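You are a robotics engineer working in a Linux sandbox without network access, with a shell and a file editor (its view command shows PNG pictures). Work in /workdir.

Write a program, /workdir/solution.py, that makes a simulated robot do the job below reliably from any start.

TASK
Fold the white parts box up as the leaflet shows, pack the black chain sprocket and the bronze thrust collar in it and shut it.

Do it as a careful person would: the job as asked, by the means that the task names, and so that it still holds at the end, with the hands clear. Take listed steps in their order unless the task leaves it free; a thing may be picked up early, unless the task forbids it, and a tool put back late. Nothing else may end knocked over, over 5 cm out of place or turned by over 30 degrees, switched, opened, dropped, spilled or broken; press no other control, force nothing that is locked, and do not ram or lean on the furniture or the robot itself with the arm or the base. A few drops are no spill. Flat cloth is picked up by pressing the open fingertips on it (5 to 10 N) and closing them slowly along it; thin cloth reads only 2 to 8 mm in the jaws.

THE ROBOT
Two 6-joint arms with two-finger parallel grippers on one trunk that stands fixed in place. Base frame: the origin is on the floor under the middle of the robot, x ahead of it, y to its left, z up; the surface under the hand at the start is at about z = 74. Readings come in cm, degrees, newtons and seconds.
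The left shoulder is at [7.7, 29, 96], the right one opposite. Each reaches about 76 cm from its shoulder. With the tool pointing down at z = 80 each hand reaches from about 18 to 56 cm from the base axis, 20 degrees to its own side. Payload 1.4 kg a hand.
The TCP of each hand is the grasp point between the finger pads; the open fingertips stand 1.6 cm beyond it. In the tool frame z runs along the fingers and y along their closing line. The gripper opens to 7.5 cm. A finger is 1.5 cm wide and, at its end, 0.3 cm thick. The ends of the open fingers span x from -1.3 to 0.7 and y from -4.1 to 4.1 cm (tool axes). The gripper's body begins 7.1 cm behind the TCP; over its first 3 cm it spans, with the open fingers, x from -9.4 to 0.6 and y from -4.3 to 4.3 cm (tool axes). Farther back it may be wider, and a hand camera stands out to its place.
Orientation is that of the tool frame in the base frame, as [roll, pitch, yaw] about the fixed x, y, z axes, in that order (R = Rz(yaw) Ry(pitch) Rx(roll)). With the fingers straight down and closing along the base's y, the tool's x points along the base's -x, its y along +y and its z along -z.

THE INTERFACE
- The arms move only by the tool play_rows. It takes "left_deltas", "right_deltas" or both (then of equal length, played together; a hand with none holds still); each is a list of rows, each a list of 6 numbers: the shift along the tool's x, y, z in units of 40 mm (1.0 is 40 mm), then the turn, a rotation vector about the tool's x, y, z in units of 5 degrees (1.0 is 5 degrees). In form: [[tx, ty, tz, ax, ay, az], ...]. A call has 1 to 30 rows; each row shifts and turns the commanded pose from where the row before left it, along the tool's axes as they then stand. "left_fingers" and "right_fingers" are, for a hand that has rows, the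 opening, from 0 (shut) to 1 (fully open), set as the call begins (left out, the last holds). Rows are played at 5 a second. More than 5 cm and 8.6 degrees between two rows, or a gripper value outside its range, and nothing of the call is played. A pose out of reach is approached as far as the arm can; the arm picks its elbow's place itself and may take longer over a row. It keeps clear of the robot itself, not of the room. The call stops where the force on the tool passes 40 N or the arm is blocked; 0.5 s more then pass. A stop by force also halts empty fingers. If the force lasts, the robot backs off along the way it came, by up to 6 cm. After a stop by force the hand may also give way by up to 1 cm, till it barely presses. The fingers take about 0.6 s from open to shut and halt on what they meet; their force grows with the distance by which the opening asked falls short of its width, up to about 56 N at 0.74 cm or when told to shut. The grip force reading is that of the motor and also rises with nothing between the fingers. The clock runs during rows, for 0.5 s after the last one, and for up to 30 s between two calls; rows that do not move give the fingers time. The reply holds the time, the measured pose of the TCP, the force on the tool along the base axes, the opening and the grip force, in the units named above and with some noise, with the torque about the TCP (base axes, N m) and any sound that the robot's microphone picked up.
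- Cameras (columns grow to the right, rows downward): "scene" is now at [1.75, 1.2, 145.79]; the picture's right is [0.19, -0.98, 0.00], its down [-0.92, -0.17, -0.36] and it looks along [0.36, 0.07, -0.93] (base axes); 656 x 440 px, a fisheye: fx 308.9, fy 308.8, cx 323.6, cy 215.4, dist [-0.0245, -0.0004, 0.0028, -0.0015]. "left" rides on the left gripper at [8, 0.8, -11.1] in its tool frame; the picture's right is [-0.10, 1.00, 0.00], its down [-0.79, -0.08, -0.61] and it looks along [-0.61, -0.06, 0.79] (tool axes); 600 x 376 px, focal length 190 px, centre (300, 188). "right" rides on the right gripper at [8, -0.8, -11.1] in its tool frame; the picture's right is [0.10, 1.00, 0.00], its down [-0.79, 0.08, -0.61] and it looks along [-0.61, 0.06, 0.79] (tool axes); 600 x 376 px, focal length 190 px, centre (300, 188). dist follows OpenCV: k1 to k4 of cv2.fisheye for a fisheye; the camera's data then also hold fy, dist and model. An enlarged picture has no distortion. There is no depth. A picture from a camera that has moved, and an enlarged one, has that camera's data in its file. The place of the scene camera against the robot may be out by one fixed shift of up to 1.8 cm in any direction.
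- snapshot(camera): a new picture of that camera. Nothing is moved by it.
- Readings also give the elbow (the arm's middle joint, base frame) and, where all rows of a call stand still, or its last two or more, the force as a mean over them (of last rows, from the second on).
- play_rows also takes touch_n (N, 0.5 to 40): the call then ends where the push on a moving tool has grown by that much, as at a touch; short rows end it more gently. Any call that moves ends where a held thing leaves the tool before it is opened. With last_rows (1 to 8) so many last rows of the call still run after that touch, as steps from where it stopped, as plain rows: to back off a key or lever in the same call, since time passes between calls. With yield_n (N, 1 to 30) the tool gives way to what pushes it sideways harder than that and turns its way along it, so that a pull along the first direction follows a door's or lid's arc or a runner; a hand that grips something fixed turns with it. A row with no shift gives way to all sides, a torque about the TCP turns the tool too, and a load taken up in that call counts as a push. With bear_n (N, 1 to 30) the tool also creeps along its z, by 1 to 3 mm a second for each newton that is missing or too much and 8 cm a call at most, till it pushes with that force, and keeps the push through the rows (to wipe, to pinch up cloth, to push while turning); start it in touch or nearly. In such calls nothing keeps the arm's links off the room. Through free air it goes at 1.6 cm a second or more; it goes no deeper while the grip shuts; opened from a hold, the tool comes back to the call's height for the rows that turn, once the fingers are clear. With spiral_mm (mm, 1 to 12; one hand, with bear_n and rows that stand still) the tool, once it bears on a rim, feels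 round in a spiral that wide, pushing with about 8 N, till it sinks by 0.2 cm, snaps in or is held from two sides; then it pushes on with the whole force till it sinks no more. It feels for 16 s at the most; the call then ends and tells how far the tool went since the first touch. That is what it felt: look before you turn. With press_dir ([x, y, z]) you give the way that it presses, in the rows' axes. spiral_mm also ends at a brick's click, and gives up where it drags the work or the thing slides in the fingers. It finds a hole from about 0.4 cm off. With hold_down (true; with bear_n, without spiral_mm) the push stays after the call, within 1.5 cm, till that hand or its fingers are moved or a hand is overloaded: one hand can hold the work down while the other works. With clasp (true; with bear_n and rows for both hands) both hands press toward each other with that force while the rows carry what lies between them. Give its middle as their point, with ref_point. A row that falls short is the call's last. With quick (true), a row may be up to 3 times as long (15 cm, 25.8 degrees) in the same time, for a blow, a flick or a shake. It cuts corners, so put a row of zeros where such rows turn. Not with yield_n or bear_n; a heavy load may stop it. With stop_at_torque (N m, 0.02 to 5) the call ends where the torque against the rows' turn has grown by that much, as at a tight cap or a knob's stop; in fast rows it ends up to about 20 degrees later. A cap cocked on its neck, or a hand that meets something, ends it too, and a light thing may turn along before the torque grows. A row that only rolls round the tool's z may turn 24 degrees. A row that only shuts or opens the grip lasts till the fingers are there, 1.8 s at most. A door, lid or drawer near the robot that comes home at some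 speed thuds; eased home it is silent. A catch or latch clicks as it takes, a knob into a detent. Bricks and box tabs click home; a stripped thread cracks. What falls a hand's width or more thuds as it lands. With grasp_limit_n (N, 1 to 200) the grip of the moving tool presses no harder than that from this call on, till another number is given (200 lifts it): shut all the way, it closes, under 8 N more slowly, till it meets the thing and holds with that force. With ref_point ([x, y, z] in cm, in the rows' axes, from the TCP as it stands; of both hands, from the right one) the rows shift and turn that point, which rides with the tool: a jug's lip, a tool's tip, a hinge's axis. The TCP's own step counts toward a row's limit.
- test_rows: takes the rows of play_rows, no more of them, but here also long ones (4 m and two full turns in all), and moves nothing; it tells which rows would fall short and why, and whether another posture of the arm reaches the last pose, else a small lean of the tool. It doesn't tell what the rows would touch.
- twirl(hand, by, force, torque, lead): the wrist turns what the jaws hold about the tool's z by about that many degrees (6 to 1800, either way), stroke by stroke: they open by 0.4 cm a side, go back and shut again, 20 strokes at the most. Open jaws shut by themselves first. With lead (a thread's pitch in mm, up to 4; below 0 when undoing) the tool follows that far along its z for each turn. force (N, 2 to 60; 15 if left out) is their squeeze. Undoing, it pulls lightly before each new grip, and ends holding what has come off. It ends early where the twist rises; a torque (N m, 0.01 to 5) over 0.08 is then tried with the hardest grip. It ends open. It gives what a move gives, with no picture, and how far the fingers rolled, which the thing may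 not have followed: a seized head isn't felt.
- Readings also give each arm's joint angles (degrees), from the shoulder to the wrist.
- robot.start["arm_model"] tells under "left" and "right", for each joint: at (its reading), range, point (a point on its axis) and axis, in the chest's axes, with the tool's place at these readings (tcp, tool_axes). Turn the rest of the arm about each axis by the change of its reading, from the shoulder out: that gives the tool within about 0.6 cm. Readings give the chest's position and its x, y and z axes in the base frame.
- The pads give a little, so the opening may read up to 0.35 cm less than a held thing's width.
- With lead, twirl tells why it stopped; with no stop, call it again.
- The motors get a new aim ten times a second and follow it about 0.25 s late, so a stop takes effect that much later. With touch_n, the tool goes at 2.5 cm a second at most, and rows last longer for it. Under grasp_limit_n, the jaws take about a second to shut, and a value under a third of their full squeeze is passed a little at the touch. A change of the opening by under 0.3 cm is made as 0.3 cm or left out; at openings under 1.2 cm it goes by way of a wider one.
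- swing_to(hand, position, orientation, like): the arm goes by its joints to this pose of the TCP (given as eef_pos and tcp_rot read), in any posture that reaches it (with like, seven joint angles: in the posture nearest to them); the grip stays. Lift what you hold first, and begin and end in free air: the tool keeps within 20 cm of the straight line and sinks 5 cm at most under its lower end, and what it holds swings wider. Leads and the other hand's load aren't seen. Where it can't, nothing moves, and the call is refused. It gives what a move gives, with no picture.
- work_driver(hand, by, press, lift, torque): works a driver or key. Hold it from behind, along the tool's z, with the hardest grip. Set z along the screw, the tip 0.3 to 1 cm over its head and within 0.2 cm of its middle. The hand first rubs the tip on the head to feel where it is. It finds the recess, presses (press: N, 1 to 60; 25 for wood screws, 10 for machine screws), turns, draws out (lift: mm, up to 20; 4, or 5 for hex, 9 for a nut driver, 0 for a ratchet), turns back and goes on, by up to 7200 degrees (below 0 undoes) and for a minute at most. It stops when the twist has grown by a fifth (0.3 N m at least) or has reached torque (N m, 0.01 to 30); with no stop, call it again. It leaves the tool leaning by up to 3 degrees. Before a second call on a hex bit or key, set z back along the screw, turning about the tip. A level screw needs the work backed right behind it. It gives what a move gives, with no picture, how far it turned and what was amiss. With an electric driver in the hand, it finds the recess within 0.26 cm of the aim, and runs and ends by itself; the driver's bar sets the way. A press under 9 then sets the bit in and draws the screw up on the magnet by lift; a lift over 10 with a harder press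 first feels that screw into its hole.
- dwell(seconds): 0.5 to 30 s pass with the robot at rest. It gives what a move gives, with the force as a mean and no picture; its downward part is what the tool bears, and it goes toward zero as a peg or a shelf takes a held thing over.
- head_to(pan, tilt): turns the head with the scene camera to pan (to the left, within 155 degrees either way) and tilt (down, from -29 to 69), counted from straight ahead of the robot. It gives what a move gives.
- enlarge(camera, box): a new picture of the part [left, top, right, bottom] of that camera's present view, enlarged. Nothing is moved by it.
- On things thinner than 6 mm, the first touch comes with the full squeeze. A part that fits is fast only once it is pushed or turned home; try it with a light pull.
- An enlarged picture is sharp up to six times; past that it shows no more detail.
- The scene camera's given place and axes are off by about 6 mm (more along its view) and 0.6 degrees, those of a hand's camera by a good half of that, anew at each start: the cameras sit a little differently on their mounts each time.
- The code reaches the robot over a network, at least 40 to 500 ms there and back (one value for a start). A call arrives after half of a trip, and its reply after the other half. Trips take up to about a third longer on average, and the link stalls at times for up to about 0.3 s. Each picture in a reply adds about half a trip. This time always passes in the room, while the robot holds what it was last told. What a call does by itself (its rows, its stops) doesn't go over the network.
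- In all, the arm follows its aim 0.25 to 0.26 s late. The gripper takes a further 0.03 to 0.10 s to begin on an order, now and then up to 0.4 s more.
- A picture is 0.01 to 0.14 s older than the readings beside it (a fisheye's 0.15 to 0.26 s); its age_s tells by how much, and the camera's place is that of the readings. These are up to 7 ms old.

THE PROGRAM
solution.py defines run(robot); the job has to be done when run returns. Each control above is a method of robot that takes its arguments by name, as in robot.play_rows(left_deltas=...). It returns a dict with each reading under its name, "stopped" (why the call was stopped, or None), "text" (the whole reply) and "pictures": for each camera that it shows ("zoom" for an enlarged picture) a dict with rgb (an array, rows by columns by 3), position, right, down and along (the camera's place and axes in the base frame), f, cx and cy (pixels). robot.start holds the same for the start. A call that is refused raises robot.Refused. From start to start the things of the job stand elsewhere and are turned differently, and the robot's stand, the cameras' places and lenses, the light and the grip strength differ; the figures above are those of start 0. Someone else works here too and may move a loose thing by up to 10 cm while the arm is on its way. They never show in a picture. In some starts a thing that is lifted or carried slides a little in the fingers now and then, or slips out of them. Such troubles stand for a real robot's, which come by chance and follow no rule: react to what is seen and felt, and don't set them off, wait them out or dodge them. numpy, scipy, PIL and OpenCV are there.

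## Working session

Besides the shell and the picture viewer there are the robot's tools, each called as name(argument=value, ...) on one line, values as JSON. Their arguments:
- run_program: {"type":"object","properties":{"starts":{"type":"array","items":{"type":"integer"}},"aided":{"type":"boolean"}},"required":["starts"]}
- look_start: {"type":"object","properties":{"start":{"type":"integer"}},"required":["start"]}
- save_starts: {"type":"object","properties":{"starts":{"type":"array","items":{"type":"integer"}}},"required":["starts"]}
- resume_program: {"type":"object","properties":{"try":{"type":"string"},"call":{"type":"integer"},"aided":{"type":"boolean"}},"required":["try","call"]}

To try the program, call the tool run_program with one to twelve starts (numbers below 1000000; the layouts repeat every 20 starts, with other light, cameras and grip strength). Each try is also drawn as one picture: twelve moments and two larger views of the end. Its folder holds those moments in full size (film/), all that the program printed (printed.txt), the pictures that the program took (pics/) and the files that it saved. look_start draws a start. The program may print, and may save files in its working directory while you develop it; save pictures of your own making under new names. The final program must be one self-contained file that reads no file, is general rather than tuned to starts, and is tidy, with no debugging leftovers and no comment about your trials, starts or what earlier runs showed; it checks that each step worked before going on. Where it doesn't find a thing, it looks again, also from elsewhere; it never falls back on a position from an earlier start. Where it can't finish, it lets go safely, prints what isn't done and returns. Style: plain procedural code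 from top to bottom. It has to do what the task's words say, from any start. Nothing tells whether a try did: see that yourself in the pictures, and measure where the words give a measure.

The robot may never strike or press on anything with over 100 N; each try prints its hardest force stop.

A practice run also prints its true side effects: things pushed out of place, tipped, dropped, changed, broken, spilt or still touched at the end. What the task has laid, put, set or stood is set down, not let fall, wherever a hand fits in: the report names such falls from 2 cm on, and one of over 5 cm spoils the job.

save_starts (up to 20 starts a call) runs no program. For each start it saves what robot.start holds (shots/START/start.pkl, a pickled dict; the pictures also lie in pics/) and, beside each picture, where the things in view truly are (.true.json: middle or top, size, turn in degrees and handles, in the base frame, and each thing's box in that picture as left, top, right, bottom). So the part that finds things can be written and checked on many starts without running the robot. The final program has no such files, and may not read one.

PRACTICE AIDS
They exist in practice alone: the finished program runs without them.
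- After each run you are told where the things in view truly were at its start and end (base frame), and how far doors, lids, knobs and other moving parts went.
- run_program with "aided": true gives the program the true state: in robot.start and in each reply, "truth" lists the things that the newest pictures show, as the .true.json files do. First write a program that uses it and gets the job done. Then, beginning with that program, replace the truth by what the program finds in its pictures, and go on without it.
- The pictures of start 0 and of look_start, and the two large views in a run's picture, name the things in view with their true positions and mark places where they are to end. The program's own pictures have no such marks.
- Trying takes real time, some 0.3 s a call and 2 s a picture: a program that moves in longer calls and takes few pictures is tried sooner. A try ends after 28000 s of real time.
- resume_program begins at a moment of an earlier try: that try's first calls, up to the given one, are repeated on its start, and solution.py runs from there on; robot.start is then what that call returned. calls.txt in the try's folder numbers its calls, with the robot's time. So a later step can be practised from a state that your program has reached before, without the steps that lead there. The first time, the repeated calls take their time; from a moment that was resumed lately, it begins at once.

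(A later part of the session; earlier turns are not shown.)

```bash
cd /workdir; cat src/a_arm.py src/b_box.py src/c_motion.py
```

```text
"""Folds the white parts box, packs the sprocket and the collar in it and shuts it.

Lengths are in cm. The box frame has its origin on the table under the middle of the
box's floor, u across the box, v towards the lid and w up.
"""
from itertools import product
from types import SimpleNamespace

import cv2
import numpy as np
from scipy.ndimage import map_coordinates
from scipy.spatial.transform import Rotation

TABLE = 74.0
HANDS = ("left", "right")
S = SimpleNamespace()  # the robot, its arms and the estimate of the scene


class Failed(Exception):
    """A step that can't be finished."""


# ---------------------------------------------------------------- arm geometry

JOINTS = [0, 1, 3, 4, 5, 6]  # the real joints among the seven that are read
OPEN = 7.5


def spin(axis, angle):
    """Rotation about x, y or z (0, 1, 2) by an angle or an array of angles."""
    R = np.zeros(np.shape(angle) + (3, 3))
    i, j = (axis + 1) % 3, (axis + 2) % 3
    R[..., axis, axis] = 1
    R[..., i, i] = R[..., j, j] = np.cos(angle)
    R[..., j, i] = np.sin(angle)
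    R[..., i, j] = -np.sin(angle)
    return R


def matrix(vector):
    return Rotation.from_rotvec(vector).as_matrix()


def rotvec(R):
    return Rotation.from_matrix(R).as_rotvec()


def norm(vectors):
    return np.linalg.norm(vectors, axis=-1)


def make_arm(start, hand):
    """Link lengths and joint ranges from the robot's own arm model."""
    model = start["arm_model"][hand]
    point, axis = np.array(model["point"])[JOINTS], np.array(model["axis"])[JOINTS]
    at = np.radians(model["at"])[JOINTS]
    wrist = point[5] + (point[4] - point[5]) @ axis[5] * axis[5]
    fore = point[3] - point[2]
    return SimpleNamespace(
        hand=hand,
        sign=axis[0, 2],
        base=np.r_[point[0, :2], point[1, 2]] + np.round(start["chest position"], 1),
        links=np.array([norm((point[1] - point[0])[:2]), norm(point[2] - point[1]),
                        norm(fore), norm(wrist - point[3])]),
        bend=at[1] + at[2] - np.arctan2(norm(fore[:2]), fore[2]),
        wrist=np.array(model["tool_axes"]) @ (wrist - model["tcp"]),
        limits=np.radians(model["range"])[JOINTS])


def forward(arm, q):
    """The joints' points and axes, the TCP and the tool's axes for joint angles q (..., 6)."""
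    q1, q2, q3, q4, q5, q6 = np.moveaxis(q, -1, 0)
    plane = spin(2, arm.sign * q1)
    points = [arm.base + 0 * plane[..., 0]]
    for length, pitch in zip(arm.links, (np.pi / 2, q2, q2 + q3 - arm.bend, q2 + q3 + q4)):
        points.append(points[-1] + length * (plane @ spin(1, pitch))[..., 2])
    pitched = plane @ spin(1, q2 + q3 + q4)
    R = pitched @ spin(0, arm.sign * (q5 - np.pi / 2)) @ spin(2, arm.sign * q6)
    axes = [arm.sign * plane[..., 2], plane[..., 1], plane[..., 1], plane[..., 1],
            arm.sign * pitched[..., 0], arm.sign * R[..., 2]]
    return np.stack(points + points[-1:], -2), np.stack(axes, -2), points[-1] - R @ arm.wrist, R


def inverse(arm, p, R):
    """Joint angles for TCP poses, without regard to the joints' ranges."""
    shoulder, upper, fore, drop = arm.links
    W = p + R @ arm.wrist - arm.base
    azimuth = np.arctan2(W[..., 1], W[..., 0])
    M = spin(2, -azimuth) @ R
    pitch = np.arctan2(M[..., 0, 2], M[..., 2, 2]) % (2 * np.pi)
    r = norm(W[..., :2]) - shoulder - drop * np.sin(pitch)
    z = W[..., 2] - drop * np.cos(pitch)
    elbow = np.arccos(np.clip((r * r + z * z - upper ** 2 - fore ** 2) / (2 * upper * fore), -1, 1))
    q2 = np.arctan2(r, z) - np.arctan2(fore * np.sin(elbow), upper + fore * np.cos(elbow))
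    q3 = elbow + arm.bend
    return np.stack([arm.sign * azimuth, q2, q3, pitch - q2 - q3,
                     np.pi / 2 - arm.sign * np.arcsin(M[..., 1, 2]),
                     arm.sign * np.arctan2(M[..., 1, 0], M[..., 1, 1])], -1)


def slack(arm, q):
    """How far (degrees) the joints are from their stops and the elbow from being stretched."""
    room = np.minimum(q - arm.limits[:, 0], arm.limits[:, 1] - q).min(-1)
    return np.degrees(np.minimum(room, q[..., 2] - arm.bend - 0.25))


def sag(arm, q):
    """By how much the links hang off the motors' angles under their weight."""
    points, axes, p, R = forward(arm, q)
    tool = p + R @ [-4.4, 0, -10]
    loads = np.stack([tool, points[..., 3, :], tool, tool, tool, tool], -2)
    torque = (np.cross(loads - points, [0, 0, -0.01]) * axes).sum(-1)
    return np.radians([0, 3, 0, 8.5, 6, 0]) * torque


def balls(arm, q, opening):
    """Spheres (x, y, z, radius) that fill out the gripper, the wrist and the arm."""
    finger = [(0.05, 0.12, 1.2, 0.45), (0.1, 0.3, -1, 0.6), (-2, 0.3, -1, 0.6), (-0.2, 0.6, -3.5, 0.9),
              (-2.2, 0.6, -3.5, 0.9), (-4.2, 0.6, -3.5, 0.9), (-0.5, 1.2, -6, 1.2), (-3.2, 1.2, -6, 1.2),
              (-5.8, 1.2, -6, 1.2), (-8.4, 1.2, -6.4, 1.2)]
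    tool = [(x, side * (opening / 2 + y), z, r) for x, y, z, r in finger for side in (1, -1)]
    tool += [(x, y, -8.6, 1.5) for x in (-8.2, -5.7, -3.2, -0.7) for y in (-3.4, 0, 3.4)]
    tool += [(-4.4, 0, z, 3.2) for z in (-11, -14, -17)]
    tool = np.array(tool + [(8.7, 0, -12, 1.8), (1.5, 0, -12.3, 0.6), (4.5, 0, -12.3, 0.6)])
    points, axes, p, R = forward(arm, q)
    shoulder, elbow, knuckle, wrist = np.moveaxis(points[..., 1:5, :], -2, 0)
    centres = [wrist - 2.4 * arm.sign * axes[..., 4, :], (wrist + knuckle) / 2]
    centres += [elbow + (knuckle - elbow) * t for t in np.linspace(0, 1, 7)]
    centres += [shoulder + (elbow - shoulder) * t for t in (0.3, 0.5, 0.7, 0.85)]
    centres = np.concatenate([p[..., None, :] + tool[:, :3] @ np.swapaxes(R, -1, -2),
                              np.stack(centres, -2)], -2)
    return centres, np.r_[tool[:, 3], 3.0, 3.0, [3.5] * 11]


# ---------------------------------------------------------------- the blank

HALF_CARD = 0.15


def mirrored(half):
    return half + [(-u, v) for u, v in reversed(half)]


def make_panels():
    """Each panel: its parent, a point on its crease, the way it lies from there, its outline."""
    panels = {
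        "floor": (None, (0, 0), (0, 1), mirrored([(7.65, -7.65), (7.65, 7.65)])),
        "front": ("floor", (0, -7.65), (0, -1), mirrored([(7.82, -13.19), (7.82, -7.65)])),
        "top": ("front", (0, -13.19), (0, -1), mirrored([(7.45, -13.84), (7.45, -13.19)])),
        "inner": ("top", (0, -13.84), (0, -1), mirrored([(7.1, -19.2), (7.42, -13.84)])),
        "back": ("floor", (0, 7.65), (0, 1), mirrored([(7.66, 7.65), (7.66, 13.14)])),
        "lid": ("back", (0, 13.14), (0, 1), mirrored([(7.25, 13.14), (7.25, 27.49)])),
        "flap": ("lid", (0, 27.49), (0, 1), mirrored([(6.76, 27.49), (5.56, 32.2)]))}
    side = [(7.65, -7.35), (13.17, -7.35), (13.17, 7.35), (7.65, 7.35)]
    ear = [(8.0, 7.35), (12.98, 7.35), (12.98, 11.33), (11.98, 13.35), (8.0, 13.35)]
    wing = [(7.22, 13.84), (8.14, 14.04), (9.23, 14.77), (10.57, 16.43), (11.9, 19.0), (11.9, 25.05),
            (7.22, 26.89)]
    for s in (-1, 1):
        panels["side", s] = ("floor", (s * 7.65, 0), (s, 0), np.array(side)[::s] * (s, 1))
        panels["wing", s] = ("lid", (s * 7.22, 0), (s, 0), np.array(wing)[::s] * (s, 1))
        for t in (-1, 1):
            panels["ear", s, t] = (("side", s), (0, t * 7.35), (0, t), np.array(ear)[::s * t] * (s, t))
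    return panels


PANELS = make_panels()
NAMES = list(PANELS)


def lineage(name):
    return [] if name is None else [name] + lineage(PANELS[name][0])


MOVES = np.array([[crease in lineage(name) for crease in NAMES] for name in NAMES])


def cut_edges(step=0.5):
    """Points along the floor's slots and both rims of all free edges, their outward normals and their panels."""
    points, normals = [], []
    for s in (-1, 1):
        points += [(s * u, -7 - 0.24 * t, HALF_CARD) for u in np.arange(2.8, 5.7, step) for t in (-1, 1)]
        normals += [(0, t, 0) for _ in np.arange(2.8, 5.7, step) for t in (-1, 1)]
        points += [(s * 4.2 - 1.8 * t, -7, HALF_CARD) for t in (-1, 1)] * 4
        normals += [(t, 0, 0) for t in (-1, 1)] * 4
    owners = [0] * len(points)
    for k, (name, (_, _, _, outline)) in enumerate(PANELS.items()):
        creases = [PANELS[other][1:3] for other in NAMES[1:] if name in (other, PANELS[other][0])]
        for a, b in zip(np.array(outline), np.roll(outline, -1, axis=0)):
            length = norm(b - a)
            if length < 1 or any(max(abs((a - at) @ out), abs((b - at) @ out)) < 0.1 for at, out in creases):
                continue
            count = int(length / step)
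            for t in (np.arange(count) + 0.8) / (count + 0.6):
                u, v = a + (b - a) * t
                tab = name == "inner" and v < -19.19 and 2.2 < abs(u) < 6.1
                if not tab or 2.8 < abs(u) < 5.5:
                    points += [(u, v - 0.3 * tab, w) for w in (HALF_CARD, -HALF_CARD)]
                    normals += [((b - a)[1] / length, (a - b)[0] / length, 0)] * 2
                    owners += [k, k]
    return np.array(points), np.array(normals), np.array(owners)


EDGE, EDGE_OUT, EDGE_PANEL = cut_edges()

# The estimate: the box's x, y and yaw, its creases' angles, each arm's joint offsets and camera
# mount, the scene camera's mount, and the play of the joints in the newest picture.
POSE = slice(0, 3)
CREASES = slice(3, 17)
MOUNT = {"left": slice(17, 29), "right": slice(29, 41), "scene": slice(41, 47)}
PLAY = slice(47, 53)
SLOT = {name: 2 + k for k, name in enumerate(NAMES)}


def angle(name):
    return np.degrees(S.x[SLOT[name]])


def panel_frames(x):
    """For each panel, the rotation and shift from the flat blank to the room, and its crease."""
    turns, shifts = [spin(2, x[2])], [np.array([x[0], x[1], TABLE + HALF_CARD])]
    axes, pivots = [np.array([0, 0, 1.0])], [shifts[0]]
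    for name in NAMES[1:]:
        parent, at, out, _ = PANELS[name]
        R, t = turns[NAMES.index(parent)], shifts[NAMES.index(parent)]
        at, axis = np.array([*at, 0]), np.array([out[1], -out[0], 0.0])
        fold = spin(int(out[0] != 0), x[SLOT[name]] * axis.sum())
        turns.append(R @ fold)
        shifts.append(t + R @ (at - fold @ at))
        axes.append(R @ axis)
        pivots.append(t + R @ at)
    return np.array(turns), np.array(shifts), np.array(axes), np.array(pivots)


# ---------------------------------------------------------------- moving the arms

LAG_UP = np.radians([0.42, 1.12, 0.85, 1.25, 1.1, 0.9])  # how far friction makes the joints trail
LAG_DOWN = np.radians([0.45, 1.45, 1.05, 1.3, 1.1, 1.0])
BACKLASH = np.array([0.42, 0.08, 0.04, 0.03, 0.13, 0.07])  # the links trail by this share of it again
STIFFNESS = np.array([70, 80, 80, 10, 10, 10]) * 100.0  # N cm per radian
DOWN = np.diag([-1.0, 1, -1])
TIP = np.array([0.05, 0, 1.6])  # between the fingertips, in the tool frame


def other(arm):
    return S.arms[HANDS[arm.hand == "left"]]


def read(reply):
    """Takes in the readings of a reply."""
    for hand, arm in S.arms.items():
        R = Rotation.from_euler("xyz", reply[hand + "_tcp_rot"], degrees=True).as_matrix()
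        arm.q = inverse(arm, np.array(reply[hand + "_eef_pos"]), R)
        arm.opening, arm.felt = reply[hand + "_opening"], np.array(reply[hand + "_force"])
        if reply["stopped"]:
            arm.sent, arm.adrift = arm.q, True
    return reply


def to_room(points, R):
    """Poses in the box frame as poses in the room."""
    turn = spin(2, S.x[2])
    return np.array(points, float) @ turn.T + [S.x[0], S.x[1], TABLE], turn @ R


def to_box(point, R):
    turn = spin(2, S.x[2])
    return (point - [S.x[0], S.x[1], TABLE]) @ turn, turn.T @ R


def aims_for(arm, points, R, at=TIP):
    """The joint readings at which the tool's point `at` truly is at these poses in the room."""
    q = inverse(arm, points - R @ at, R)
    return q - S.x[MOUNT[arm.hand]][:6] - sag(arm, q)


def pose_at(arm, aim, at=TIP):
    _, _, p, R = forward(arm, link_angles(arm, aim, 0, S.x))
    return p + R @ at, R


def where(arm, at=TIP):
    """Where a point of the tool is now, in the box frame."""
    _, _, p, R = forward(arm, link_angles(arm, arm.q, arm.sent - arm.q, S.x))
    return (p + R @ at - [S.x[0], S.x[1], TABLE]) @ spin(2, S.x[2])


def straight(start, poses, speed, turn_speed):
    """A pose for each row along straight lines from start through these poses."""
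    points, turns = [], []
    for (p0, R0), (p1, R1) in zip([start] + poses, poses):
        turn = rotvec(R0.T @ R1)
        count = int(max(norm(p1 - p0) / speed, np.degrees(norm(turn)) / turn_speed) * 5) + 1
        shares = np.arange(1, count + 1)[:, None] / count
        points.append(p0 + (p1 - p0) * shares)
        turns.append(R0 @ matrix(turn * shares))
    return np.concatenate(points), np.concatenate(turns)


def play(arm, aims, opening=None, force=None, at=TIP, **options):
    """Runs the joints through these aims, leading them by their lag and by the force to be given."""
    if slack(arm, np.array(aims)).min() < -2:
        raise Failed(f"a pose is out of the {arm.hand} arm's reach")
    start_force = arm.force
    arm.force = start_force if force is None else spin(2, S.x[2]) @ force
    rows, (_, _, p0, R0) = [], forward(arm, arm.sent)
    for k, aim in enumerate(aims):
        points, axes, p, R = forward(arm, aim)
        push = start_force + (arm.force - start_force) * (k + 1) / len(aims)
        give = np.cross(axes, p + R @ at - points) @ push / STIFFNESS
        arm.lag = np.clip(arm.lag + 12 * (aim - arm.aim), -LAG_DOWN, LAG_UP)
        arm.aim, arm.sent = aim, np.clip(aim + arm.lag * (1 + BACKLASH) + give, *arm.limits.T)
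        for p1, R1 in zip(*straight((p0, R0), [forward(arm, arm.sent)[2:]], 24, 42)):
            rows.append(np.r_[(p1 - p0) @ R0 / 4, np.degrees(rotvec(R0.T @ R1)) / 5].tolist())
            p0, R0 = p1, R1
    if opening is not None:
        options = {arm.hand + "_fingers": float(np.clip(opening / OPEN, 0, 1)), "grasp_limit_n": 200, **options}
    for k in range(0, len(rows), 30):
        reply = read(S.robot.play_rows(**{arm.hand + "_deltas": rows[k:k + 30]}, **options))
        S.heard += reply["text"]
        if reply["stopped"] or "out of reach" in reply["text"]:
            arm.sent = arm.q
            arrived = norm(pose_at(arm, arm.q)[0] - pose_at(arm, arm.aim)[0]) < 1.6
            if arrived and "blocked" in str(reply["stopped"]) and norm(start_force) + norm(arm.force) > 3:
                return  # a pressing hand counts as blocked
            arm.aim, arm.force = arm.q, np.zeros(3)
            raise Failed(f"the {arm.hand} hand stopped short: {reply['stopped'] or 'out of reach'}")


def move(arm, poses, at=TIP, speed=8, turn_speed=30, rows=0, **options):
    """Takes the tool's point `at` through poses of the box frame, in at least so many rows."""
    way = straight(pose_at(arm, arm.aim, at), [to_room(*pose) for pose in poses], speed, turn_speed)
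    aims = list(aims_for(arm, *way, at))
    play(arm, aims + aims[-1:] * max(1, int(rows) - len(aims)), at=at, **options)


def swing(arm, aim):
    """Goes there by the robot's own means, which also sets the commanded pose anew."""
    _, _, p, R = forward(arm, aim)
    read(S.robot.swing_to(hand=arm.hand, position=p.tolist(), like=np.insert(np.degrees(aim), 2, 0).tolist(),
                          orientation=Rotation.from_matrix(R).as_euler("xyz", degrees=True).tolist()))
    arm.sent, arm.aim, arm.force, arm.adrift = aim, arm.q, np.zeros(3), False
    arm.lag = np.clip(aim - arm.q, -LAG_DOWN, LAG_UP)


def glide(arm, aim, **options):
    """Goes there through free air, all joints turning evenly."""
    distance = norm(forward(arm, aim)[2] - forward(arm, arm.aim)[2])
    count = int(max(distance / 4, np.degrees(abs(aim - arm.aim).max()) / 7)) + 1
    play(arm, list(np.linspace(arm.aim, aim, count + 1)[1:]) + [aim], force=np.zeros(3), **options)


def pointing(heading, lean=0, towards=0):
    """The tool pointing down, its camera towards heading, its top leaning that way (degrees)."""
    axis = spin(2, np.radians(towards))[:, 1]
    return matrix(axis * np.radians(lean)) @ spin(2, np.radians(heading + 180)) @ DOWN


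def rise(arm, height):
    """Lifts the fingertips straight up to that height over the table, if they are lower."""
    point, R = pose_at(arm, arm.aim)
    if point[2] < TABLE + height - 0.5:
        aims = aims_for(arm, *straight((point, R), [(np.r_[point[:2], TABLE + height], R)], 12, 30))
        play(arm, list(np.clip(aims, *(arm.limits + [0.03, -0.03]).T)), force=np.zeros(3))


def parked(arm, wrist):
    """The joints with the hand out of the way at its own side, the last one at this angle."""
    return np.r_[inverse(arm, np.array([27, -38 * arm.sign, 99.0]), DOWN)[:5], wrist]


def park(arm):
    if norm(parked(arm, arm.aim[5]) - arm.aim) > 0.1:
        rise(arm, S.safe_height)
        glide(arm, parked(arm, arm.aim[5]))


def travel(arm, point, R, opening, alone=True):
    """Takes a hand over the box's walls to a pose above them."""
    goal = aims_for(arm, *to_room(point, R))
    if alone:
        park(other(arm))
    elif abs(goal[5] - arm.aim[5]) > 0.5:
        glide(arm, parked(arm, goal[5]))
    if norm(pose_at(arm, goal)[0] - pose_at(arm, arm.aim)[0]) > 7 or norm(goal - arm.aim) > 0.5:
        rise(arm, S.safe_height)
    glide(arm, goal, opening=opening)
    if arm.adrift:
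        swing(arm, goal)


def touch_down(arm, pose, force, **options):
    """Comes down gently on this pose and presses with that force."""
    move(arm, [(pose[0] + [0, 0, 1], pose[1])], **options)
    move(arm, [pose], speed=1.5, force=[0, 0, -force], rows=6)
```

```bash
cd /workdir; cat src/d_vision.py src/e_plan.py
```

```text
# ---------------------------------------------------------------- seeing the box

def make_view(name, picture):
    """A picture, its camera's data and the state of the arms as it was taken."""
    return SimpleNamespace(
        name=name, rgb=picture["rgb"], dist=picture.get("dist"),
        white=cv2.GaussianBlur(picture["rgb"].min(2).astype(np.float32), (0, 0), 0.6),
        f=np.array([picture["f"], picture.get("fy", picture["f"])]),
        centre=np.array([picture["cx"], picture["cy"]]) - 0.5,
        p=np.array(picture["position"], float),
        R=Rotation.from_matrix(np.array([picture[k] for k in ("right", "down", "along")]).T).as_matrix(),
        arms={arm.hand: (arm.q, arm.sent - arm.q, arm.opening) for arm in S.arms.values()})


def link_angles(arm, q, pull, x):
    """Where the links truly are when the motors read q and are pulled that far further."""
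    return q + x[MOUNT[arm.hand]][:6] + sag(arm, q) - BACKLASH * np.clip(pull, -0.03, 0.03)


def turning(axes, pivots):
    """Twists (turn, then shift of the origin) of rotations about these lines."""
    return np.c_[axes, np.cross(pivots, axes)]


def shifting(axes):
    return np.c_[0 * axes, axes]


def camera_pose(view, x):
    """The camera's true place and axes, and how each entry of the estimate would move it."""
    twists, mount = np.zeros((len(x), 6)), x[MOUNT[view.name]][-6:]
    if view.name == "scene":
        eye, axes, frame = view.p + mount[:3], matrix(mount[3:]) @ view.R, np.eye(3)
        twists[PLAY] = np.r_[shifting(frame) * 5, turning(frame, eye) * 0.05]
    else:
        arm, (q, pull, _) = S.arms[view.name], view.arms[view.name]
        _, _, p, R = forward(arm, q)
        points, joint_axes, tcp, frame = forward(arm, link_angles(arm, q, pull, x) + x[PLAY])
        eye = tcp + frame @ ((view.p - p) @ R + mount[:3])
        axes = frame @ matrix(mount[3:]) @ R.T @ view.R
        twists[PLAY] = twists[MOUNT[view.name]][:6] = turning(joint_axes, points)
    twists[MOUNT[view.name]][-6:] = np.r_[shifting(frame.T), turning(frame.T, eye)]
    return eye, axes, twists


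def project(view, eye, axes, points):
    x, y, z = np.moveaxis((points - eye) @ axes, -1, 0)
    if view.dist is None:
        scale = 1 / np.maximum(z, 0.1)
    else:
        r = np.maximum(np.hypot(x, y), 1e-9)
        t = np.arctan2(r, z)
        scale = t * np.polyval([*view.dist[::-1], 1], t * t) / r
    return np.stack([x * scale, y * scale], -1) * view.f + view.centre


def sample(image, pixels):
    return map_coordinates(image, [pixels[..., 1], pixels[..., 0]], order=1, mode="nearest")


def in_plain_view(view, x, eye, points, pixels):
    """Which points lie in the picture and are hidden by neither arm."""
    height, width = view.white.shape
    free = np.all((pixels > 4) & (pixels < [width - 5, height - 5]), -1) & ~behind_fingers(view, pixels)
    rays = (points - eye) / norm(points - eye)[..., None]
    for hand, (q, pull, opening) in view.arms.items():
        if hand != view.name:
            centres, radii = balls(S.arms[hand], link_angles(S.arms[hand], q, pull, x), opening)
            along = np.clip(rays @ (centres - eye).T, 0, norm(points - eye)[..., None])
            free &= np.all(norm(centres - eye) ** 2 - along ** 2 > (radii + 0.8) ** 2, -1)
    return free


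def behind_fingers(view, pixels):
    """Which pixels of a hand's camera its own gripper may fill."""
    rows, across = pixels[..., 1], abs(pixels[..., 0] - 300)
    if view.name == "scene":
        return np.zeros(rows.shape, bool)
    half_width = np.interp(rows, [150, 200, 240, 275, 376], [12, 38, 70, 125, 135])
    opening = view.arms[view.name][2]
    between = (rows < 238) & (across < 6.3 * opening - 8)
    return (rows > 150) & (across < half_width + 9 * opening) & ~between


def panels_on_rays(frames, eye, points, margin):
    """Whether another panel lies before, or behind, each rim point as seen from the eye."""
    before, behind = np.zeros((2, len(points)), bool)
    for k, (R, t) in enumerate(zip(*frames[:2])):
        start, rays = (eye - t) @ R, (points - eye) @ R
        reach = -start[2] / np.where(abs(rays[:, 2]) < 1e-6, 1e-6, rays[:, 2])
        outline = np.array(PANELS[NAMES[k]][3])
        sides = np.roll(outline, -1, axis=0) - outline
        outward = sides[:, ::-1] * [1, -1] / norm(sides)[:, None]
        beyond = (start + rays * reach[:, None])[:, :2] @ outward.T - (outline * outward).sum(1)
        hit = (beyond.max(1) < margin) & (EDGE_PANEL != k) & (reach > 0)
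        before |= hit & (reach < 1)
        behind |= hit & (reach >= 1)
    return before, behind


def edges_in_view(view, x, doubtful=()):
    """The rims that should show as steps from white to dark, but for those that doubtful creases move."""
    frames, (eye, axes, twists) = panel_frames(x), camera_pose(view, x)
    R = frames[0][EDGE_PANEL]
    points = np.einsum("nij,nj->ni", R, EDGE) + frames[1][EDGE_PANEL]
    outward, face = np.einsum("nij,nj->ni", R, EDGE_OUT), R[:, :, 2] * np.sign(EDGE[:, 2:])
    to_eye = (eye - points) / norm(eye - points)[:, None]
    face_on, cut_on = (to_eye * face).sum(1), (to_eye * outward).sum(1)
    darkward = outward * face_on[:, None] - face * cut_on[:, None]
    pixels = project(view, eye, axes, points)
    slopes = np.stack([project(view, eye, axes, points + 0.01 * e) - pixels for e in np.eye(3)], -1) * 100
    along = np.einsum("nij,nj->ni", slopes, np.cross(face, outward))
    across = along[:, ::-1] * [1, -1] / (norm(along)[:, None] + 1e-9)
    across *= np.sign(np.einsum("ni,nij,nj->n", across, slopes, darkward))[:, None]
    gradient = np.einsum("ni,nij->nj", across, slopes)
    cut_width = -2 * HALF_CARD * (gradient * face).sum(1)
    beside = 2.5 * gradient / (norm(gradient)[:, None] ** 2 + 1e-9)
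    hidden = panels_on_rays(frames, eye, points, 0.15)[0]
    covered, backed = panels_on_rays(frames, eye, points + beside, 0.15)
    white = (face_on > 0.15) | panels_on_rays(frames, eye, points - beside, -0.15)[1]
    on_table = eye[0] + to_eye[:, 0] * (eye[2] - TABLE) / -np.maximum(to_eye[:, 2], 0.01) > S.table_edge + 2
    clear = ~hidden & ~covered & ~MOVES[:, [NAMES.index(name) for name in doubtful]].any(1)[EDGE_PANEL]
    outline = clear & (face_on > 0.15) & ~backed & on_table
    seen = (outline | clear & white & (cut_width > 1.5)) & ((points - eye) @ axes[:, 2] > 2)
    seen &= in_plain_view(view, x, eye, points, pixels)
    box = np.zeros_like(twists)
    box[:2], box[2:17] = shifting(np.eye(3)[:2]), turning(*frames[2:])
    wrench = np.c_[np.cross(points, gradient), gradient]
    jacobian = wrench @ (box - twists).T
    jacobian[:, CREASES] *= MOVES[EDGE_PANEL, 1:]
    return SimpleNamespace(seen=seen, outline=outline, points=points, outward=outward, pixels=pixels,
                           across=across, jacobian=jacobian)


def find_steps(view, pixels, across, reach):
    """The offset and height of the best step from white to dark within reach of each pixel."""
    half = max(2, int(reach / 2))
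    offsets = np.arange(-2 * reach - half, 2 * reach + half + 1) * 0.5
    line, along = pixels[:, None] + across[:, None] * offsets[:, None], across[:, None, ::-1] * [1, -1]
    profiles = np.mean([sample(view.white, line + k * along) for k in (-2, 0, 2)], 0)
    kernel = np.r_[np.ones(half), 0, -np.ones(half)] / half
    steps = np.lib.stride_tricks.sliding_window_view(profiles, len(kernel), axis=1) @ kernel
    offsets = offsets[half:-half]
    best = np.clip((steps * (1 - 0.3 * (offsets / reach) ** 2)).argmax(1), 1, len(offsets) - 2)
    low, peak, high = (steps[np.arange(len(best)), best + k] for k in (-1, 0, 1))
    return offsets[best] + np.clip(0.25 * (low - high) / np.minimum(low - 2 * peak + high, -1e-6), -0.5, 0.5), peak


def fit(view, x, prior, covariance, reaches, doubtful=()):
    """Moves the estimate x until the edges lie on the picture's. Also tells which of them do."""
    trust = np.linalg.inv(covariance)
    for reach in reaches:
        edges = edges_in_view(view, x, doubtful)
        offset, height = find_steps(view, edges.pixels, edges.across, reach)
        found = edges.seen & (height > max(8, 0.3 * np.percentile(np.r_[0, height[edges.seen]], 80)))
        J, change = edges.jacobian, np.zeros(len(x))
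        for scale in np.maximum(0.5, reach * 0.5 * 0.7 ** np.arange(5)):
            weight = 0.15 * found / (1 + ((offset - J @ change) / scale) ** 2) ** 2 / scale ** 2
            information = (J.T * weight) @ J + trust
            change = np.linalg.solve(information, (J.T * weight) @ offset + trust @ (prior - x))
        x = x + change
    return x, np.linalg.inv(information), edges.seen, found & (abs(offset - J @ change) < 1)


def start_estimate(x, y, yaw):
    hand = np.r_[np.radians([2, 2, 2, 2.5, 2.5, 2.5]), 0.35, 0.3, 0.4, np.radians([0.4] * 3)]
    S.x = np.r_[x, y, yaw, np.zeros(50)]
    S.cov = np.diag(np.r_[2, 2, 0.05, [0.002] * 14, hand, hand, [1.2] * 3, [0.012] * 3, [1] * 6] ** 2)


def loosen(slots, spread):
    """Makes the estimate that much less sure of these entries."""
    S.cov[slots, slots] += np.diag(np.broadcast_to(np.square(spread), np.shape(S.x[slots])))


def fingertip_pixel(view, expected):
    """The apex of the dark finger that points up the picture near this pixel, or None."""
    corner = np.round(expected).astype(int) - 16
    patch = view.rgb[corner[1]:corner[1] + 36, corner[0]:corner[0] + 33, 0].astype(np.float32)
    patch = cv2.GaussianBlur(cv2.resize(patch, None, fx=4, fy=4, interpolation=cv2.INTER_CUBIC), (0, 0), 2)
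    finger, ground = np.percentile(patch[-8:], 10), np.median(patch)
    labels = cv2.connectedComponents((patch < (finger + ground) / 2).astype(np.uint8))[1]
    rows, columns = np.nonzero(labels == labels[-1, patch[-1].argmin()])
    if ground < 1.6 * finger or rows.min() < 4 or np.sum(rows == rows.min() + 12) > 28:
        return None
    return corner + (np.array([columns[rows < rows.min() + 5].mean(), rows.min() - 0.5]) - 1.5) / 4


def fit_fingertips(view):
    """Places a hand's camera against its own fingertips."""
    arm, slots = S.arms[view.name], np.r_[MOUNT[view.name]][6:]
    _, _, p, R = forward(arm, link_angles(arm, *view.arms[arm.hand][:2], S.x) + S.x[PLAY])
    for side in (-1, 1):
        tip = p + R @ (APEX * [1, side, 1] + [0, side * arm.opening / 2, 0])
        expected, *moved = [project(view, *camera_pose(view, x)[:2], tip)
                            for x in [S.x, *(S.x + 1e-4 * np.eye(len(S.x))[slots])]]
        found = fingertip_pixel(view, expected)
        if found is not None:
            J = np.zeros((2, len(S.x)))
            J[:, slots] = (moved - expected).T / 1e-4
            gain = S.cov @ J.T @ np.linalg.inv(J @ S.cov @ J.T + 0.4 ** 2 * np.eye(2))
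            S.x, S.cov = S.x + gain @ (found - expected), S.cov - gain @ J @ S.cov


APEX = np.array([0.6, 0.15, 1.6])


def search_pose(view, x, shift, turn, step, doubtful=()):
    """Tries the box in all places this near to x; gives the one where its outline shows best."""
    edges, (eye, axes, _) = edges_in_view(view, x, doubtful), camera_pose(view, x)
    chosen = np.nonzero(edges.outline & ((EDGE_PANEL > 0) | (step < 0.6)))[0][::2]
    rim = edges.points[chosen] - [*x[:2], 0]
    outward = edges.outward[chosen] * np.where(EDGE_PANEL[chosen] > 0, 0.8 * step, 0.24)[:, None]
    rows, columns = np.indices(view.white.shape)
    light = np.pad(np.log(view.white + 5), 1, constant_values=np.nan)
    light[1:-1, 1:-1][behind_fingers(view, np.stack([columns, rows], -1))] = np.nan
    steps = np.arange(-(shift // step), shift // step + 1) * step
    places = np.stack(np.meshgrid(steps, steps, [0]), -1).reshape(-1, 1, 3)
    best, pose = -np.inf, x[POSE]
    for yaw in np.arange(-(turn // (3 * step)), turn // (3 * step) + 1) * 3 * step:
        sides = []
        for side in (-1.3, 1):
            points = (rim + side * outward) @ spin(2, np.radians(yaw)).T + places + [*x[:2], 0]
            pixels = np.clip(project(view, eye, axes, points) + 1.5, 0, np.array(light.shape[::-1]) - 1).astype(int)
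            sides.append(light[pixels[..., 1], pixels[..., 0]])
        score = np.nansum(np.clip(sides[0] - sides[1], -0.2, 0.4) - 0.1, 1) - 0.05 * norm(places[:, 0])
        if score.max() - 0.01 * abs(yaw) > best:
            best, pose = score.max() - 0.01 * abs(yaw), x[POSE] + places[score.argmax(), 0] + [0, 0, np.radians(yaw)]
    return np.r_[pose, x[3:]]


def search_angle(view, x, name, low, high):
    """Tries a crease at all angles in this range; gives the one where the edges show best."""
    trials, heights = np.tile(x, (int((high - low) / 3) + 1, 1)), []
    trials[:, SLOT[name]] = np.radians(np.linspace(low, high, len(trials)))
    for trial in trials:
        edges = edges_in_view(view, trial)
        offset, height = find_steps(view, edges.pixels[edges.seen], edges.across[edges.seen], 3)
        heights.append(height * np.exp(-(offset / 2.5) ** 2))
    full = 0.7 * np.percentile(np.concatenate(heights + [[15]]), 90)
    scores = [np.sum(np.clip(height / full, 0, 1) - 0.4) for height in heights]
    return trials[np.argmax(scores - 1.5 * abs(trials - x).sum(1))]


def forget(slots, spread):
    S.cov[slots] = S.cov[:, slots] = 0
    loosen(slots, spread)


def see(view, creases, roughly=False):
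    """Updates the estimate from a picture; creases gives ranges for those whose angles are in doubt."""
    S.x[PLAY] = 0
    forget(PLAY, np.radians([0.1, 0.1, 0.1, 0.25, 0.25, 0.25]))
    loosen(CREASES, 0.03 * (S.x[CREASES] > 0.1))
    x, prior = S.x.copy(), S.x.copy()
    if roughly:
        x = fit(view, search_pose(view, x, 6, 9, 0.75), prior, S.cov, (16, 12))[0]
    elif S.cov[0, 0] > 0.5:
        x = search_pose(view, x, min(5, 2 * S.cov[0, 0] ** 0.5), 100 * S.cov[2, 2] ** 0.5, 0.5, creases)
    x = fit(view, x, prior, S.cov, (9, 5, 3), creases)[0]
    for name, (low, high) in creases.items():
        x = search_angle(view, x, name, low, high)
        prior[SLOT[name]] = x[SLOT[name]]
        forget(slice(SLOT[name], SLOT[name] + 1), 0.1)
    x, cov, seen, good = fit(view, x, prior, S.cov, (4, 3, 2))
    if good.sum() < max(25, 0.68 * seen.sum()):
        return False
    S.x, S.cov, S.good, S.share = x, cov, good, good.sum() / seen.sum()
    return True


# ---------------------------------------------------------------- placing the box within the arms' reach

def room_gap(points):
    """Distance from the robot's own base plate and from the leaflet."""
    plate = np.stack([points[..., 0] - 17, points[..., 2] - 86.5], -1)
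    plate = norm(np.maximum(plate, 0)) + np.minimum(plate.max(-1), 0)
    along, behind, up = np.moveaxis((points - S.leaflet.foot) @ S.leaflet.axes, -1, 0)
    return np.minimum(plate, np.maximum(np.maximum(-behind, abs(along) - S.leaflet.half_width), up - 32) - 0.7)


def parts_gap(points):
    """Distance from the parts that lie on the table."""
    gaps = [norm(points - [*part.place, TABLE]) - 2.8 for part in S.parts if not part.packed]
    return np.min(gaps + [np.full(points.shape[:-1], 99)], 0)


def blank_rims(boxes):
    """Points along the blank's edges with the box in each of these places."""
    turns, shifts = panel_frames(np.r_[0, 0, 0, S.x[3:]])[:2]
    rim = (np.einsum("nij,nj->ni", turns[EDGE_PANEL], EDGE) + shifts[EDGE_PANEL])[::8]
    return (spin(2, boxes[:, None, 2]) @ rim[..., None])[..., 0] + np.c_[boxes[:, :2], 0 * boxes[:, 0]][:, None]


def margins(way, boxes):
    """How easily (1 is enough) the arms take a way's poses with the box in each of these places."""
    turn, shift = spin(2, boxes[:, None, 2]), np.c_[boxes[:, :2], np.full(len(boxes), TABLE)][:, None]
    aims = []
    for arm, poses, _ in way.poses:
        points, R = map(np.array, zip(*poses))
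        aims.append(aims_for(arm, (turn @ points[..., None])[..., 0] + shift, turn @ R))
    margin = np.min([slack(arm, q).min(1) / 4 for (arm, _, _), q in zip(way.poses, aims)], 0)
    for group in np.array_split(np.nonzero(margin > 0)[0], len(boxes) // 100 + 1):
        if not len(group):
            continue
        bodies = [balls(arm, q[group], opening) for (arm, _, opening), q in zip(way.poses, aims)]
        gaps = [(np.minimum(room_gap(centres), parts_gap(centres)) - radii).min((1, 2)) for centres, radii in bodies]
        if len(bodies) == 2:
            (a, radii), (b, _) = bodies
            gaps.append((norm(a[:, :, :, None] - b[:, :, None]) - radii[:, None] - radii).min((1, 2, 3)) - 4.5)
        margin[group] = np.minimum(margin[group], np.min(gaps, 0))
    return margin


def blank_margins(boxes):
    """How well (1 is enough) the blank lies on the table and clear of other things in these places."""
    points = blank_rims(boxes)
    height = points[..., 2] - TABLE
    under_plate = np.where(height < 4, 5, 1) * (points[..., 0] < 25)
    gaps = np.minimum(room_gap(points + under_plate[..., None] * [1, 0, 0]), parts_gap(points) - 1.2 - 0.9 * height)
    spine = spin(2, boxes[:, None, 2])[..., :2, :2] @ np.array(mirrored([(6, -14), (6, 24)]))[..., None]
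    on_table = spine[..., 0] + boxes[:, None, :2] - [S.table_edge, S.table_end]
    return np.minimum(gaps.min(1), on_table.min((1, 2)))


SLIP = 0.2  # how much farther pressing fingertips go than the blank under them


def walls_up():
    return [s for s in (-1, 1) if angle(("side", s)) > 60]


def ways_to_shift():
    """Holds for moving the box: on a side wall or, while there is none, on its floor."""
    holds = [(np.array([s * 8, 0, 3.2]), pointing(heading)) for s in walls_up() for heading in (90, 270)]
    holds = holds or [(np.array([0, 0, 0.3]), pointing(heading)) for heading in (0, 90, 180, 270)]
    return [SimpleNamespace(arm=arm, hold=(point, R), ready=(np.r_[point[:2], 9], R),
                            poses=[(arm, [(point, R), (np.r_[point[:2], 9], R)], 6)])
            for arm in S.arms.values() for point, R in holds]


def drag(way, goal):
    """Slides the flat blank there under the open fingertips."""
    shift, press = np.r_[goal[:2] - S.x[:2], 0], 9
    touch_down(way.arm, way.hold, press)
    way.arm.force = 0.6 * press * shift / max(norm(shift), 3) - [0, 0, press]
    S.x[POSE] += (1 + SLIP) * shift
    move(way.arm, [way.hold])
    move(way.arm, [way.hold], force=[0, 0, -press], rows=2)
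    move(way.arm, [(way.hold[0] + [0, 0, 0.3], way.hold[1])], force=[0, 0, 0], rows=2)
    S.x[POSE] -= SLIP * shift
    forget(POSE, [2.2, 2.2, 0.1])


def carry(way, goal):
    """Slides and turns the box there by a side wall."""
    move(way.arm, [way.hold], opening=5)
    move(way.arm, [way.hold], opening=0, rows=4, grasp_limit_n=45)
    if way.arm.opening > 1:
        raise Failed("the side wall isn't in the fingers")
    S.x[POSE] = goal
    move(way.arm, [way.hold], turn_speed=20)
    move(way.arm, [way.hold], opening=4, rows=2)
    forget(POSE, [1.2, 1.2, 0.07])


def station(ways):
    """The best of these ways to do a step, after moving the box to where there is a good one."""
    for attempt in range(6):
        here = S.x[None, POSE]
        ease = [margins(way, here)[0] for way in ways]
        if min(max(ease), blank_margins(here)[0] + 1.5) > (1, 0.7, 0.5)[min(attempt, 2)]:
            return ways[np.argmax(ease)]
        yaws = S.x[2] + np.radians(np.arange(-48, 49, 8) if walls_up() else 0)
        boxes = np.stack(np.meshgrid(np.arange(26, 47, 1.5), np.arange(-12, 36, 3.0), yaws), -1).reshape(-1, 3)
        boxes = boxes[(blank_margins(boxes) > 0.7) & (blank_margins((boxes + here) / 2) > min(0, *blank_margins(here)))]
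        holds = ways_to_shift()
        ends = boxes + (0 if walls_up() else SLIP) * (boxes - here)
        reach = np.array([np.minimum(margins(hold, ends), margins(hold, here)) for hold in holds])
        suited = reach.max(0) > 0.7
        score = 100 * suited - 0.025 * norm(boxes[:, :2] - here[:, :2]) - abs(boxes[:, 2] - here[:, 2])
        for step, weight in zip([ways] + S.next_steps, (1, 0.5, 0.5, 0.5, 0.5)):
            ease = np.max([margins(way, boxes[suited]) for way in step], 0)
            score[suited] += weight * np.clip(ease, -10 * (step is ways), 2.5)
            suited[suited] = ease > 1.5
        hold = holds[reach[:, score.argmax()].argmax()]
        travel(hold.arm, *hold.ready, OPEN)
        look(hold.arm)
        (carry if walls_up() else drag)(hold, boxes[score.argmax()])
        move(hold.arm, [hold.ready])
        look(hold.arm)
    raise Failed("the box can't be brought within reach")


def arrive(ways):
    """The way to do a step, with its hand over its place and the box seen from there."""
    for _ in range(3):
        last = S.way if S.doubt and any(way is S.way for way in ways) else None
        S.way = way = last or station(ways)
        travel(way.arm, *way.ready, OPEN)
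        look(way.arm)
        if margins(way, S.x[None, POSE])[0] > 0.45:
            return way
    raise Failed("the box doesn't stay within reach")
```

```bash
cd /workdir; cat src/f_look.py src/g_fold.py
```

```text
# ---------------------------------------------------------------- looking about

HEAD_POSES = ((10, 62), (-10, 55), (30, 68))  # pan and tilt


def picture(camera):
    return make_view(camera, S.robot.snapshot(camera=camera)["pictures"][camera])


def overview(pan, tilt):
    """A picture of the table from the head, with both arms out of the way."""
    for arm in S.arms.values():
        park(arm)
    read(S.robot.head_to(pan=pan, tilt=tilt))
    return picture("scene")


def from_above(view, xs, ys, height=0):
    """The picture's colours on a level grid over the table, the grid, and where it is in view."""
    points = np.stack(np.meshgrid(xs, ys, TABLE + height, indexing="ij"), -1)[:, :, 0]
    eye, axes, _ = camera_pose(view, S.x)
    pixels = project(view, eye, axes, points)
    colours = cv2.remap(view.rgb, pixels.astype(np.float32), None, cv2.INTER_LINEAR) + 5.0
    return colours, points[..., :2], in_plain_view(view, S.x, eye, points, pixels)


def largest(mask):
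    mask = cv2.morphologyEx(mask.astype(np.uint8), cv2.MORPH_OPEN, np.ones((3, 3)))
    _, labels, stats, _ = cv2.connectedComponentsWithStats(mask, connectivity=4)
    if len(stats) < 2:
        raise Failed("the table and the leaflet aren't seen")
    return labels == 1 + stats[1:, cv2.CC_STAT_AREA].argmax()


def survey(view):
    """Finds the table's near and right edges and the leaflet's foot, by their tints beside the blank's."""
    colours, grid, _ = from_above(view, np.arange(8, 85, 0.5), np.arange(-55, 65, 0.5))
    warmth = colours[..., 0] / colours[..., 2]
    warmth /= np.median(warmth[norm(grid - S.x[:2]) < 7])
    wood = largest(warmth > 1.3)
    S.table_edge = np.percentile(grid[wood.argmax(0), 0, 0][wood.sum(0) > 40], 30)
    S.table_end = np.median(grid[0, wood.argmax(1), 1][wood.sum(1) > 40])
    hull = cv2.convexHull(grid[largest((warmth < 0.87) & (grid[..., 0] > S.table_edge + 10))].astype(np.float32))
    corners = cv2.approxPolyDP(hull, 1.2, True)[:, 0]
    sides = np.roll(corners, -1, axis=0) - corners
    k = np.argmin(sides[:, 1] + corners[:, 0] + sides[:, 0] / 2)
    S.leaflet = SimpleNamespace(foot=np.r_[corners[k] + sides[k] / 2, TABLE], half_width=norm(sides[k]) / 2 + 2,
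                                axes=spin(2, np.arctan2(sides[k, 1], sides[k, 0])) @ spin(0, np.radians(-20)))


def find_discs(view, xs, ys):
    """The places of round, dark things of the parts' size on the table, the plainest first."""
    colours, grid, free = from_above(view, xs, ys, 0.5)
    light = np.log(colours)
    across, along = np.meshgrid(*[np.arange(-4.5, 4.6, xs[1] - xs[0])] * 2)
    radius, sector = np.hypot(across, along), np.arctan2(across, along) // (np.pi / 4) % 8

    def mean(image, zone):
        return cv2.filter2D(image, -1, zone / zone.sum(), borderType=cv2.BORDER_REPLICATE)

    inside = [mean(light, (abs(radius - 1.9) < 0.6) & (sector == k)) for k in range(8)]
    around = [mean(light, (abs(radius - 3.4) < 0.6) & (sector == k)) for k in range(8)]
    contrast = np.sort(np.minimum(np.subtract(around, inside), 1), 0)
    score = (contrast[:2].mean(0) + contrast.mean(0)).max(-1) / 2 * (mean(free * 1.0, radius < 3.2) > 0.9)
    places = []
    while score.max() > 0.22 and len(places) < 3:
        best = grid.reshape(-1, 2)[score.argmax()]
        weight = np.maximum(score - 0.8 * score.max(), 0) * (norm(grid - best) < 2)
        places.append((grid * weight[..., None]).sum((0, 1)) / weight.sum())
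        score[norm(grid - best) < 5] = 0
    return places


def find_box(shift, turn):
    """Finds the box from the head, up to so many cm and degrees from where it is thought to be."""
    for pan, tilt in HEAD_POSES:
        view, before = overview(pan, tilt), S.x.copy()
        S.x = search_pose(view, S.x, shift, turn, 1.4, S.doubt)
        forget(POSE, [2, 2, 0.08])
        if see(view, S.doubt):
            S.doubt, S.way = {name: (angle(name) - 15, angle(name) + 15) for name in S.doubt}, None
            return view
        S.x = before
    raise Failed("the box isn't found")


def find_parts():
    """Finds the parts that aren't in the box yet from the head."""
    loose = [part for part in S.parts if not part.packed]
    for pan, tilt in HEAD_POSES:
        places = find_discs(overview(pan, tilt), np.arange(S.table_edge, 75, 0.4), np.arange(S.table_end, 55, 0.4))
        places = [place for place in places if room_gap(np.r_[place, TABLE]) > 1 and norm(place - S.x[:2]) > 9]
        if len(places) >= len(loose):
            for part, place in zip(loose, sorted(places[:len(loose)], key=lambda place: place[1])):
                part.place = place
            return
    raise Failed("a part isn't found")


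def look(arm):
    """Finds the box and the angles of the creases in doubt in a new picture of this hand's camera."""
    view = picture(arm.hand)
    if not see(view, S.doubt):
        loosen(POSE, [1.5, 1.5, 0.07])
        if not see(view, S.doubt):
            raise Failed("the box isn't seen")
    S.doubt = {}


def calibrate(arm):
    """Learns how a hand and its camera are off their readings, by looking at the blank in several ways."""
    side, found = -arm.sign, 0
    middle = np.array([31, side * np.clip(side * S.x[1], -2, 28), TABLE + 10])
    for shift, turn, lean, towards in (([0, 3, 3], 0, 0, 0), ([3, 6, 0], -70, 15, 180), ([-1, 0, 0], 15, 20, 90),
                                       ([-2, 5, -2], -80, 15, 0)):
        glide(arm, aims_for(arm, middle + np.multiply(shift, [1, side, 1]),
                            pointing(180 + side * turn, lean, side * towards)), opening=OPEN)
        view = picture(arm.hand)
        fit_fingertips(view)
        found += see(view, {}, roughly=found < 2)
    park(arm)
    if found < 2:
        raise Failed(f"the {arm.hand} hand's camera doesn't make out the blank")


def get_ready(robot):
    """Finds the things on the table and calibrates both hands."""
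    S.robot, S.arms = robot, {hand: make_arm(robot.start, hand) for hand in HANDS}
    S.safe_height, S.table_edge, S.next_steps, S.doubt, S.way, S.heard = 8, 10, [], {}, None, ""
    read(robot.start)
    start_estimate(38, 15, 0)
    for arm in S.arms.values():
        swing(arm, parked(arm, 0))
    survey(find_box(22, 180))
    S.parts = [SimpleNamespace(place=None, packed=False) for _ in range(2)]
    find_parts()
    for arm in S.arms.values():
        calibrate(arm)


# ---------------------------------------------------------------- folding flaps that lie on the table

KEPT = 0.59  # the share of a bend that a crease keeps when it has been held for some seconds
HOLD_ROWS = 22
MOST_LEAN = 42
PINCH_LEAN = -12


def arc(start, end, step=5.5):
    return np.linspace(start, end, int(abs(end - start) / step) + 2)


def expect(name, degrees):
    """Notes about where a crease should now rest, and that the box may have shifted."""
    S.x[SLOT[name]] = np.radians(degrees)
    loosen(POSE, [0.75, 0.75, 0.03])


def leaning(work, lean):
    """The tool with its fingers closing across the crease and its top leaning inwards."""
    return pointing(work.heading, lean, np.degrees(np.arctan2(-work.out[1], -work.out[0])))


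def slope(work, degrees):
    return work.out * np.cos(np.radians(degrees)) + [0, 0, np.sin(np.radians(degrees))]


def pinned(work, inside, lean, opening, up=0):
    """The pose with the inner fingertip on the card, that far inside the crease."""
    point = work.origin - inside * work.out + [0, 0, 2 * HALF_CARD + up]
    return point + slope(work, lean) * opening / 2, leaning(work, lean)


def on_flap(work, radius, degrees):
    """The pose with the fingers along the flap."""
    return work.origin + [0, 0, HALF_CARD] + radius * slope(work, degrees), leaning(work, degrees - 90)


def ways_to_fold(name, low_only=False):
    """Each hand and heading that might work across this flap's crease."""
    _, at, out, outline = PANELS[name]
    ways, out = [], np.array([*out, 0.0])
    for arm in S.arms.values():
        for heading in (90, 270) if out[0] else (0, 180):
            work = SimpleNamespace(arm=arm, name=name, heading=heading, out=out,
                                   origin=np.array([*at, 0]) + [0, 22 * (name[0] == "wing"), 0] + 3.2 * (name == "flap") * pointing(heading)[:, 0],
                                   length=((np.array(outline) - at) @ out[:2]).max())
            poses = [pinned(work, 1, -7, OPEN), pinned(work, 2, -3, OPEN, 10), pinned(work, 1, MOST_LEAN, 6.5)]
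            if not low_only:
                poses += [on_flap(work, r, 90 + PINCH_LEAN) for r in (2, 8)] + [pinned(work, 4.4, 32, 1.5)]
                poses += [on_flap(work, 2.5, 90 + MOST_LEAN), round_edge(work, 22)[0]]
            work.poses, work.ready = [(arm, poses, 6)], poses[1]
            ways.append(work)
    return ways


def pin(work, inside, lean, force):
    """Sets the open fingers across the flap and presses the inner one on the card."""
    move(work.arm, [pinned(work, inside, lean, OPEN, up) for up in (6, 1)], opening=OPEN)
    move(work.arm, [pinned(work, inside, lean, OPEN)], speed=2, force=[0, 0, -force], rows=6)


def prise(work):
    """Pins the blank with one fingertip and levers a low flap up by its edge with the other."""
    arm, start = work.arm, angle(work.name)
    reach = work.length * np.cos(np.radians(start))
    inside, lean = OPEN - 0.55 - reach, np.interp(start, [0, 15], [-5, -1])
    pin(work, inside, lean, 23)
    move(arm, [pinned(work, inside, lean, OPEN - 0.55)], rows=4, opening=0, grasp_limit_n=10)
    gap = max(arm.opening, work.length + 0.5)
    inside = gap - reach
    move(arm, [pinned(work, inside, 4, gap - 0.1)], turn_speed=5)
    poses = [pinned(work, inside, x, gap - x / 60) for x in arc(4, MOST_LEAN)]
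    move(arm, poses, force=[0, 0, -19])
    move(arm, poses[-1:], force=[0, 0, -14], rows=HOLD_ROWS)
    move(arm, [pinned(work, inside, 36, OPEN)], opening=OPEN, force=[0, 0, -4], rows=3)
    move(arm, [pinned(work, inside, 15, OPEN, 4)], force=[0, 0, 0])
    expect(work.name, 25)


def round_edge(work, degrees):
    """The pose with the fingers round the edge of a flap at this angle, their opening and their depth."""
    R, edge = leaning(work, PINCH_LEAN), on_flap(work, work.length, degrees)[0]
    depth = np.clip(edge[2] - 1, 1, 2.3)
    gap = depth * np.tan(np.radians(90 + PINCH_LEAN - degrees)) + 0.4
    return (edge + depth * R[:, 2] - slope(work, PINCH_LEAN) * gap / 2, R), gap + 2, depth


def bend(work):
    """Pinches a raised flap by its edge and bends it well over. Tells whether the fingers got hold of it."""
    (tips, R), opening, depth = round_edge(work, angle(work.name))
    arm, radius = work.arm, work.length - depth
    move(arm, [(tips - (depth + 2) * R[:, 2], R), (tips, R)], opening=opening)
    move(arm, [(tips, R)], opening=0, rows=4, grasp_limit_n=20)
    if arm.opening > 1:
        move(arm, [(tips, R)], opening=opening, rows=2)
        move(arm, [(tips - (depth + 2) * R[:, 2], R)])
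        return False
    move(arm, [on_flap(work, radius, x) for x in arc(90 + PINCH_LEAN, 90 + MOST_LEAN)],
         force=[0, 0, -4], opening=0, grasp_limit_n=45)
    move(arm, [on_flap(work, radius, 90 + MOST_LEAN)], rows=HOLD_ROWS)
    move(arm, [on_flap(work, radius, x) for x in arc(90 + MOST_LEAN, 90 + PINCH_LEAN)], force=[0, 0, 0])
    move(arm, [on_flap(work, radius, 90 + PINCH_LEAN)], opening=4, rows=2)
    move(arm, [on_flap(work, work.length + 1, 90 + PINCH_LEAN)])
    expect(work.name, KEPT * (90 + MOST_LEAN))
    return True


def press_over(work, top):
    """Pins the blank with one fingertip, closes the other over a standing flap and holds it bent."""
    arm = work.arm
    inside = min(OPEN - 0.8 - work.length * np.cos(np.radians(angle(work.name))), 4.5)
    pin(work, inside, 0, 16)
    for degrees, lean, rows in ((90, 15, 3), (122, 32, 3), (top, 32, 30), (122, 32, 3), (70, 10, 3)):
        a, b = np.radians([degrees, lean])
        gap = inside * np.cos(b) + work.length * np.cos(a - b)
        if degrees > 90 + lean:
            gap = (inside * np.sin(a) + HALF_CARD * (1 + np.cos(a))) / np.sin(a - b)
        move(arm, [pinned(work, inside, lean, gap)], opening=gap - 0.2, rows=rows, grasp_limit_n=30)
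    move(arm, [pinned(work, inside, 10, gap, 0.5), pinned(work, inside, 0, gap, 6)], force=[0, 0, 0])
    expect(work.name, KEPT * top)


def fold_flap(ways, least):
    """Raises a flap off the table and overbends it until it stays at no less than this angle."""
    name, top, too_low = ways[0].name, None, 22
    for _ in range(12):
        work = arrive(ways)
        start = angle(name)
        if start > least:
            return
        S.doubt = {name: (0, 120)}
        if start < too_low:
            prise(work)
        elif start < 56:
            too_low = too_low if bend(work) else start + 3
        else:
            top = min(top + (least + 5 - start) / KEPT if top else (least + 5) / KEPT, 172)
            press_over(work, top)
        S.doubt = {name: (0, angle(name) + 20)}
    raise Failed(f"the {name} won't stay up")
```

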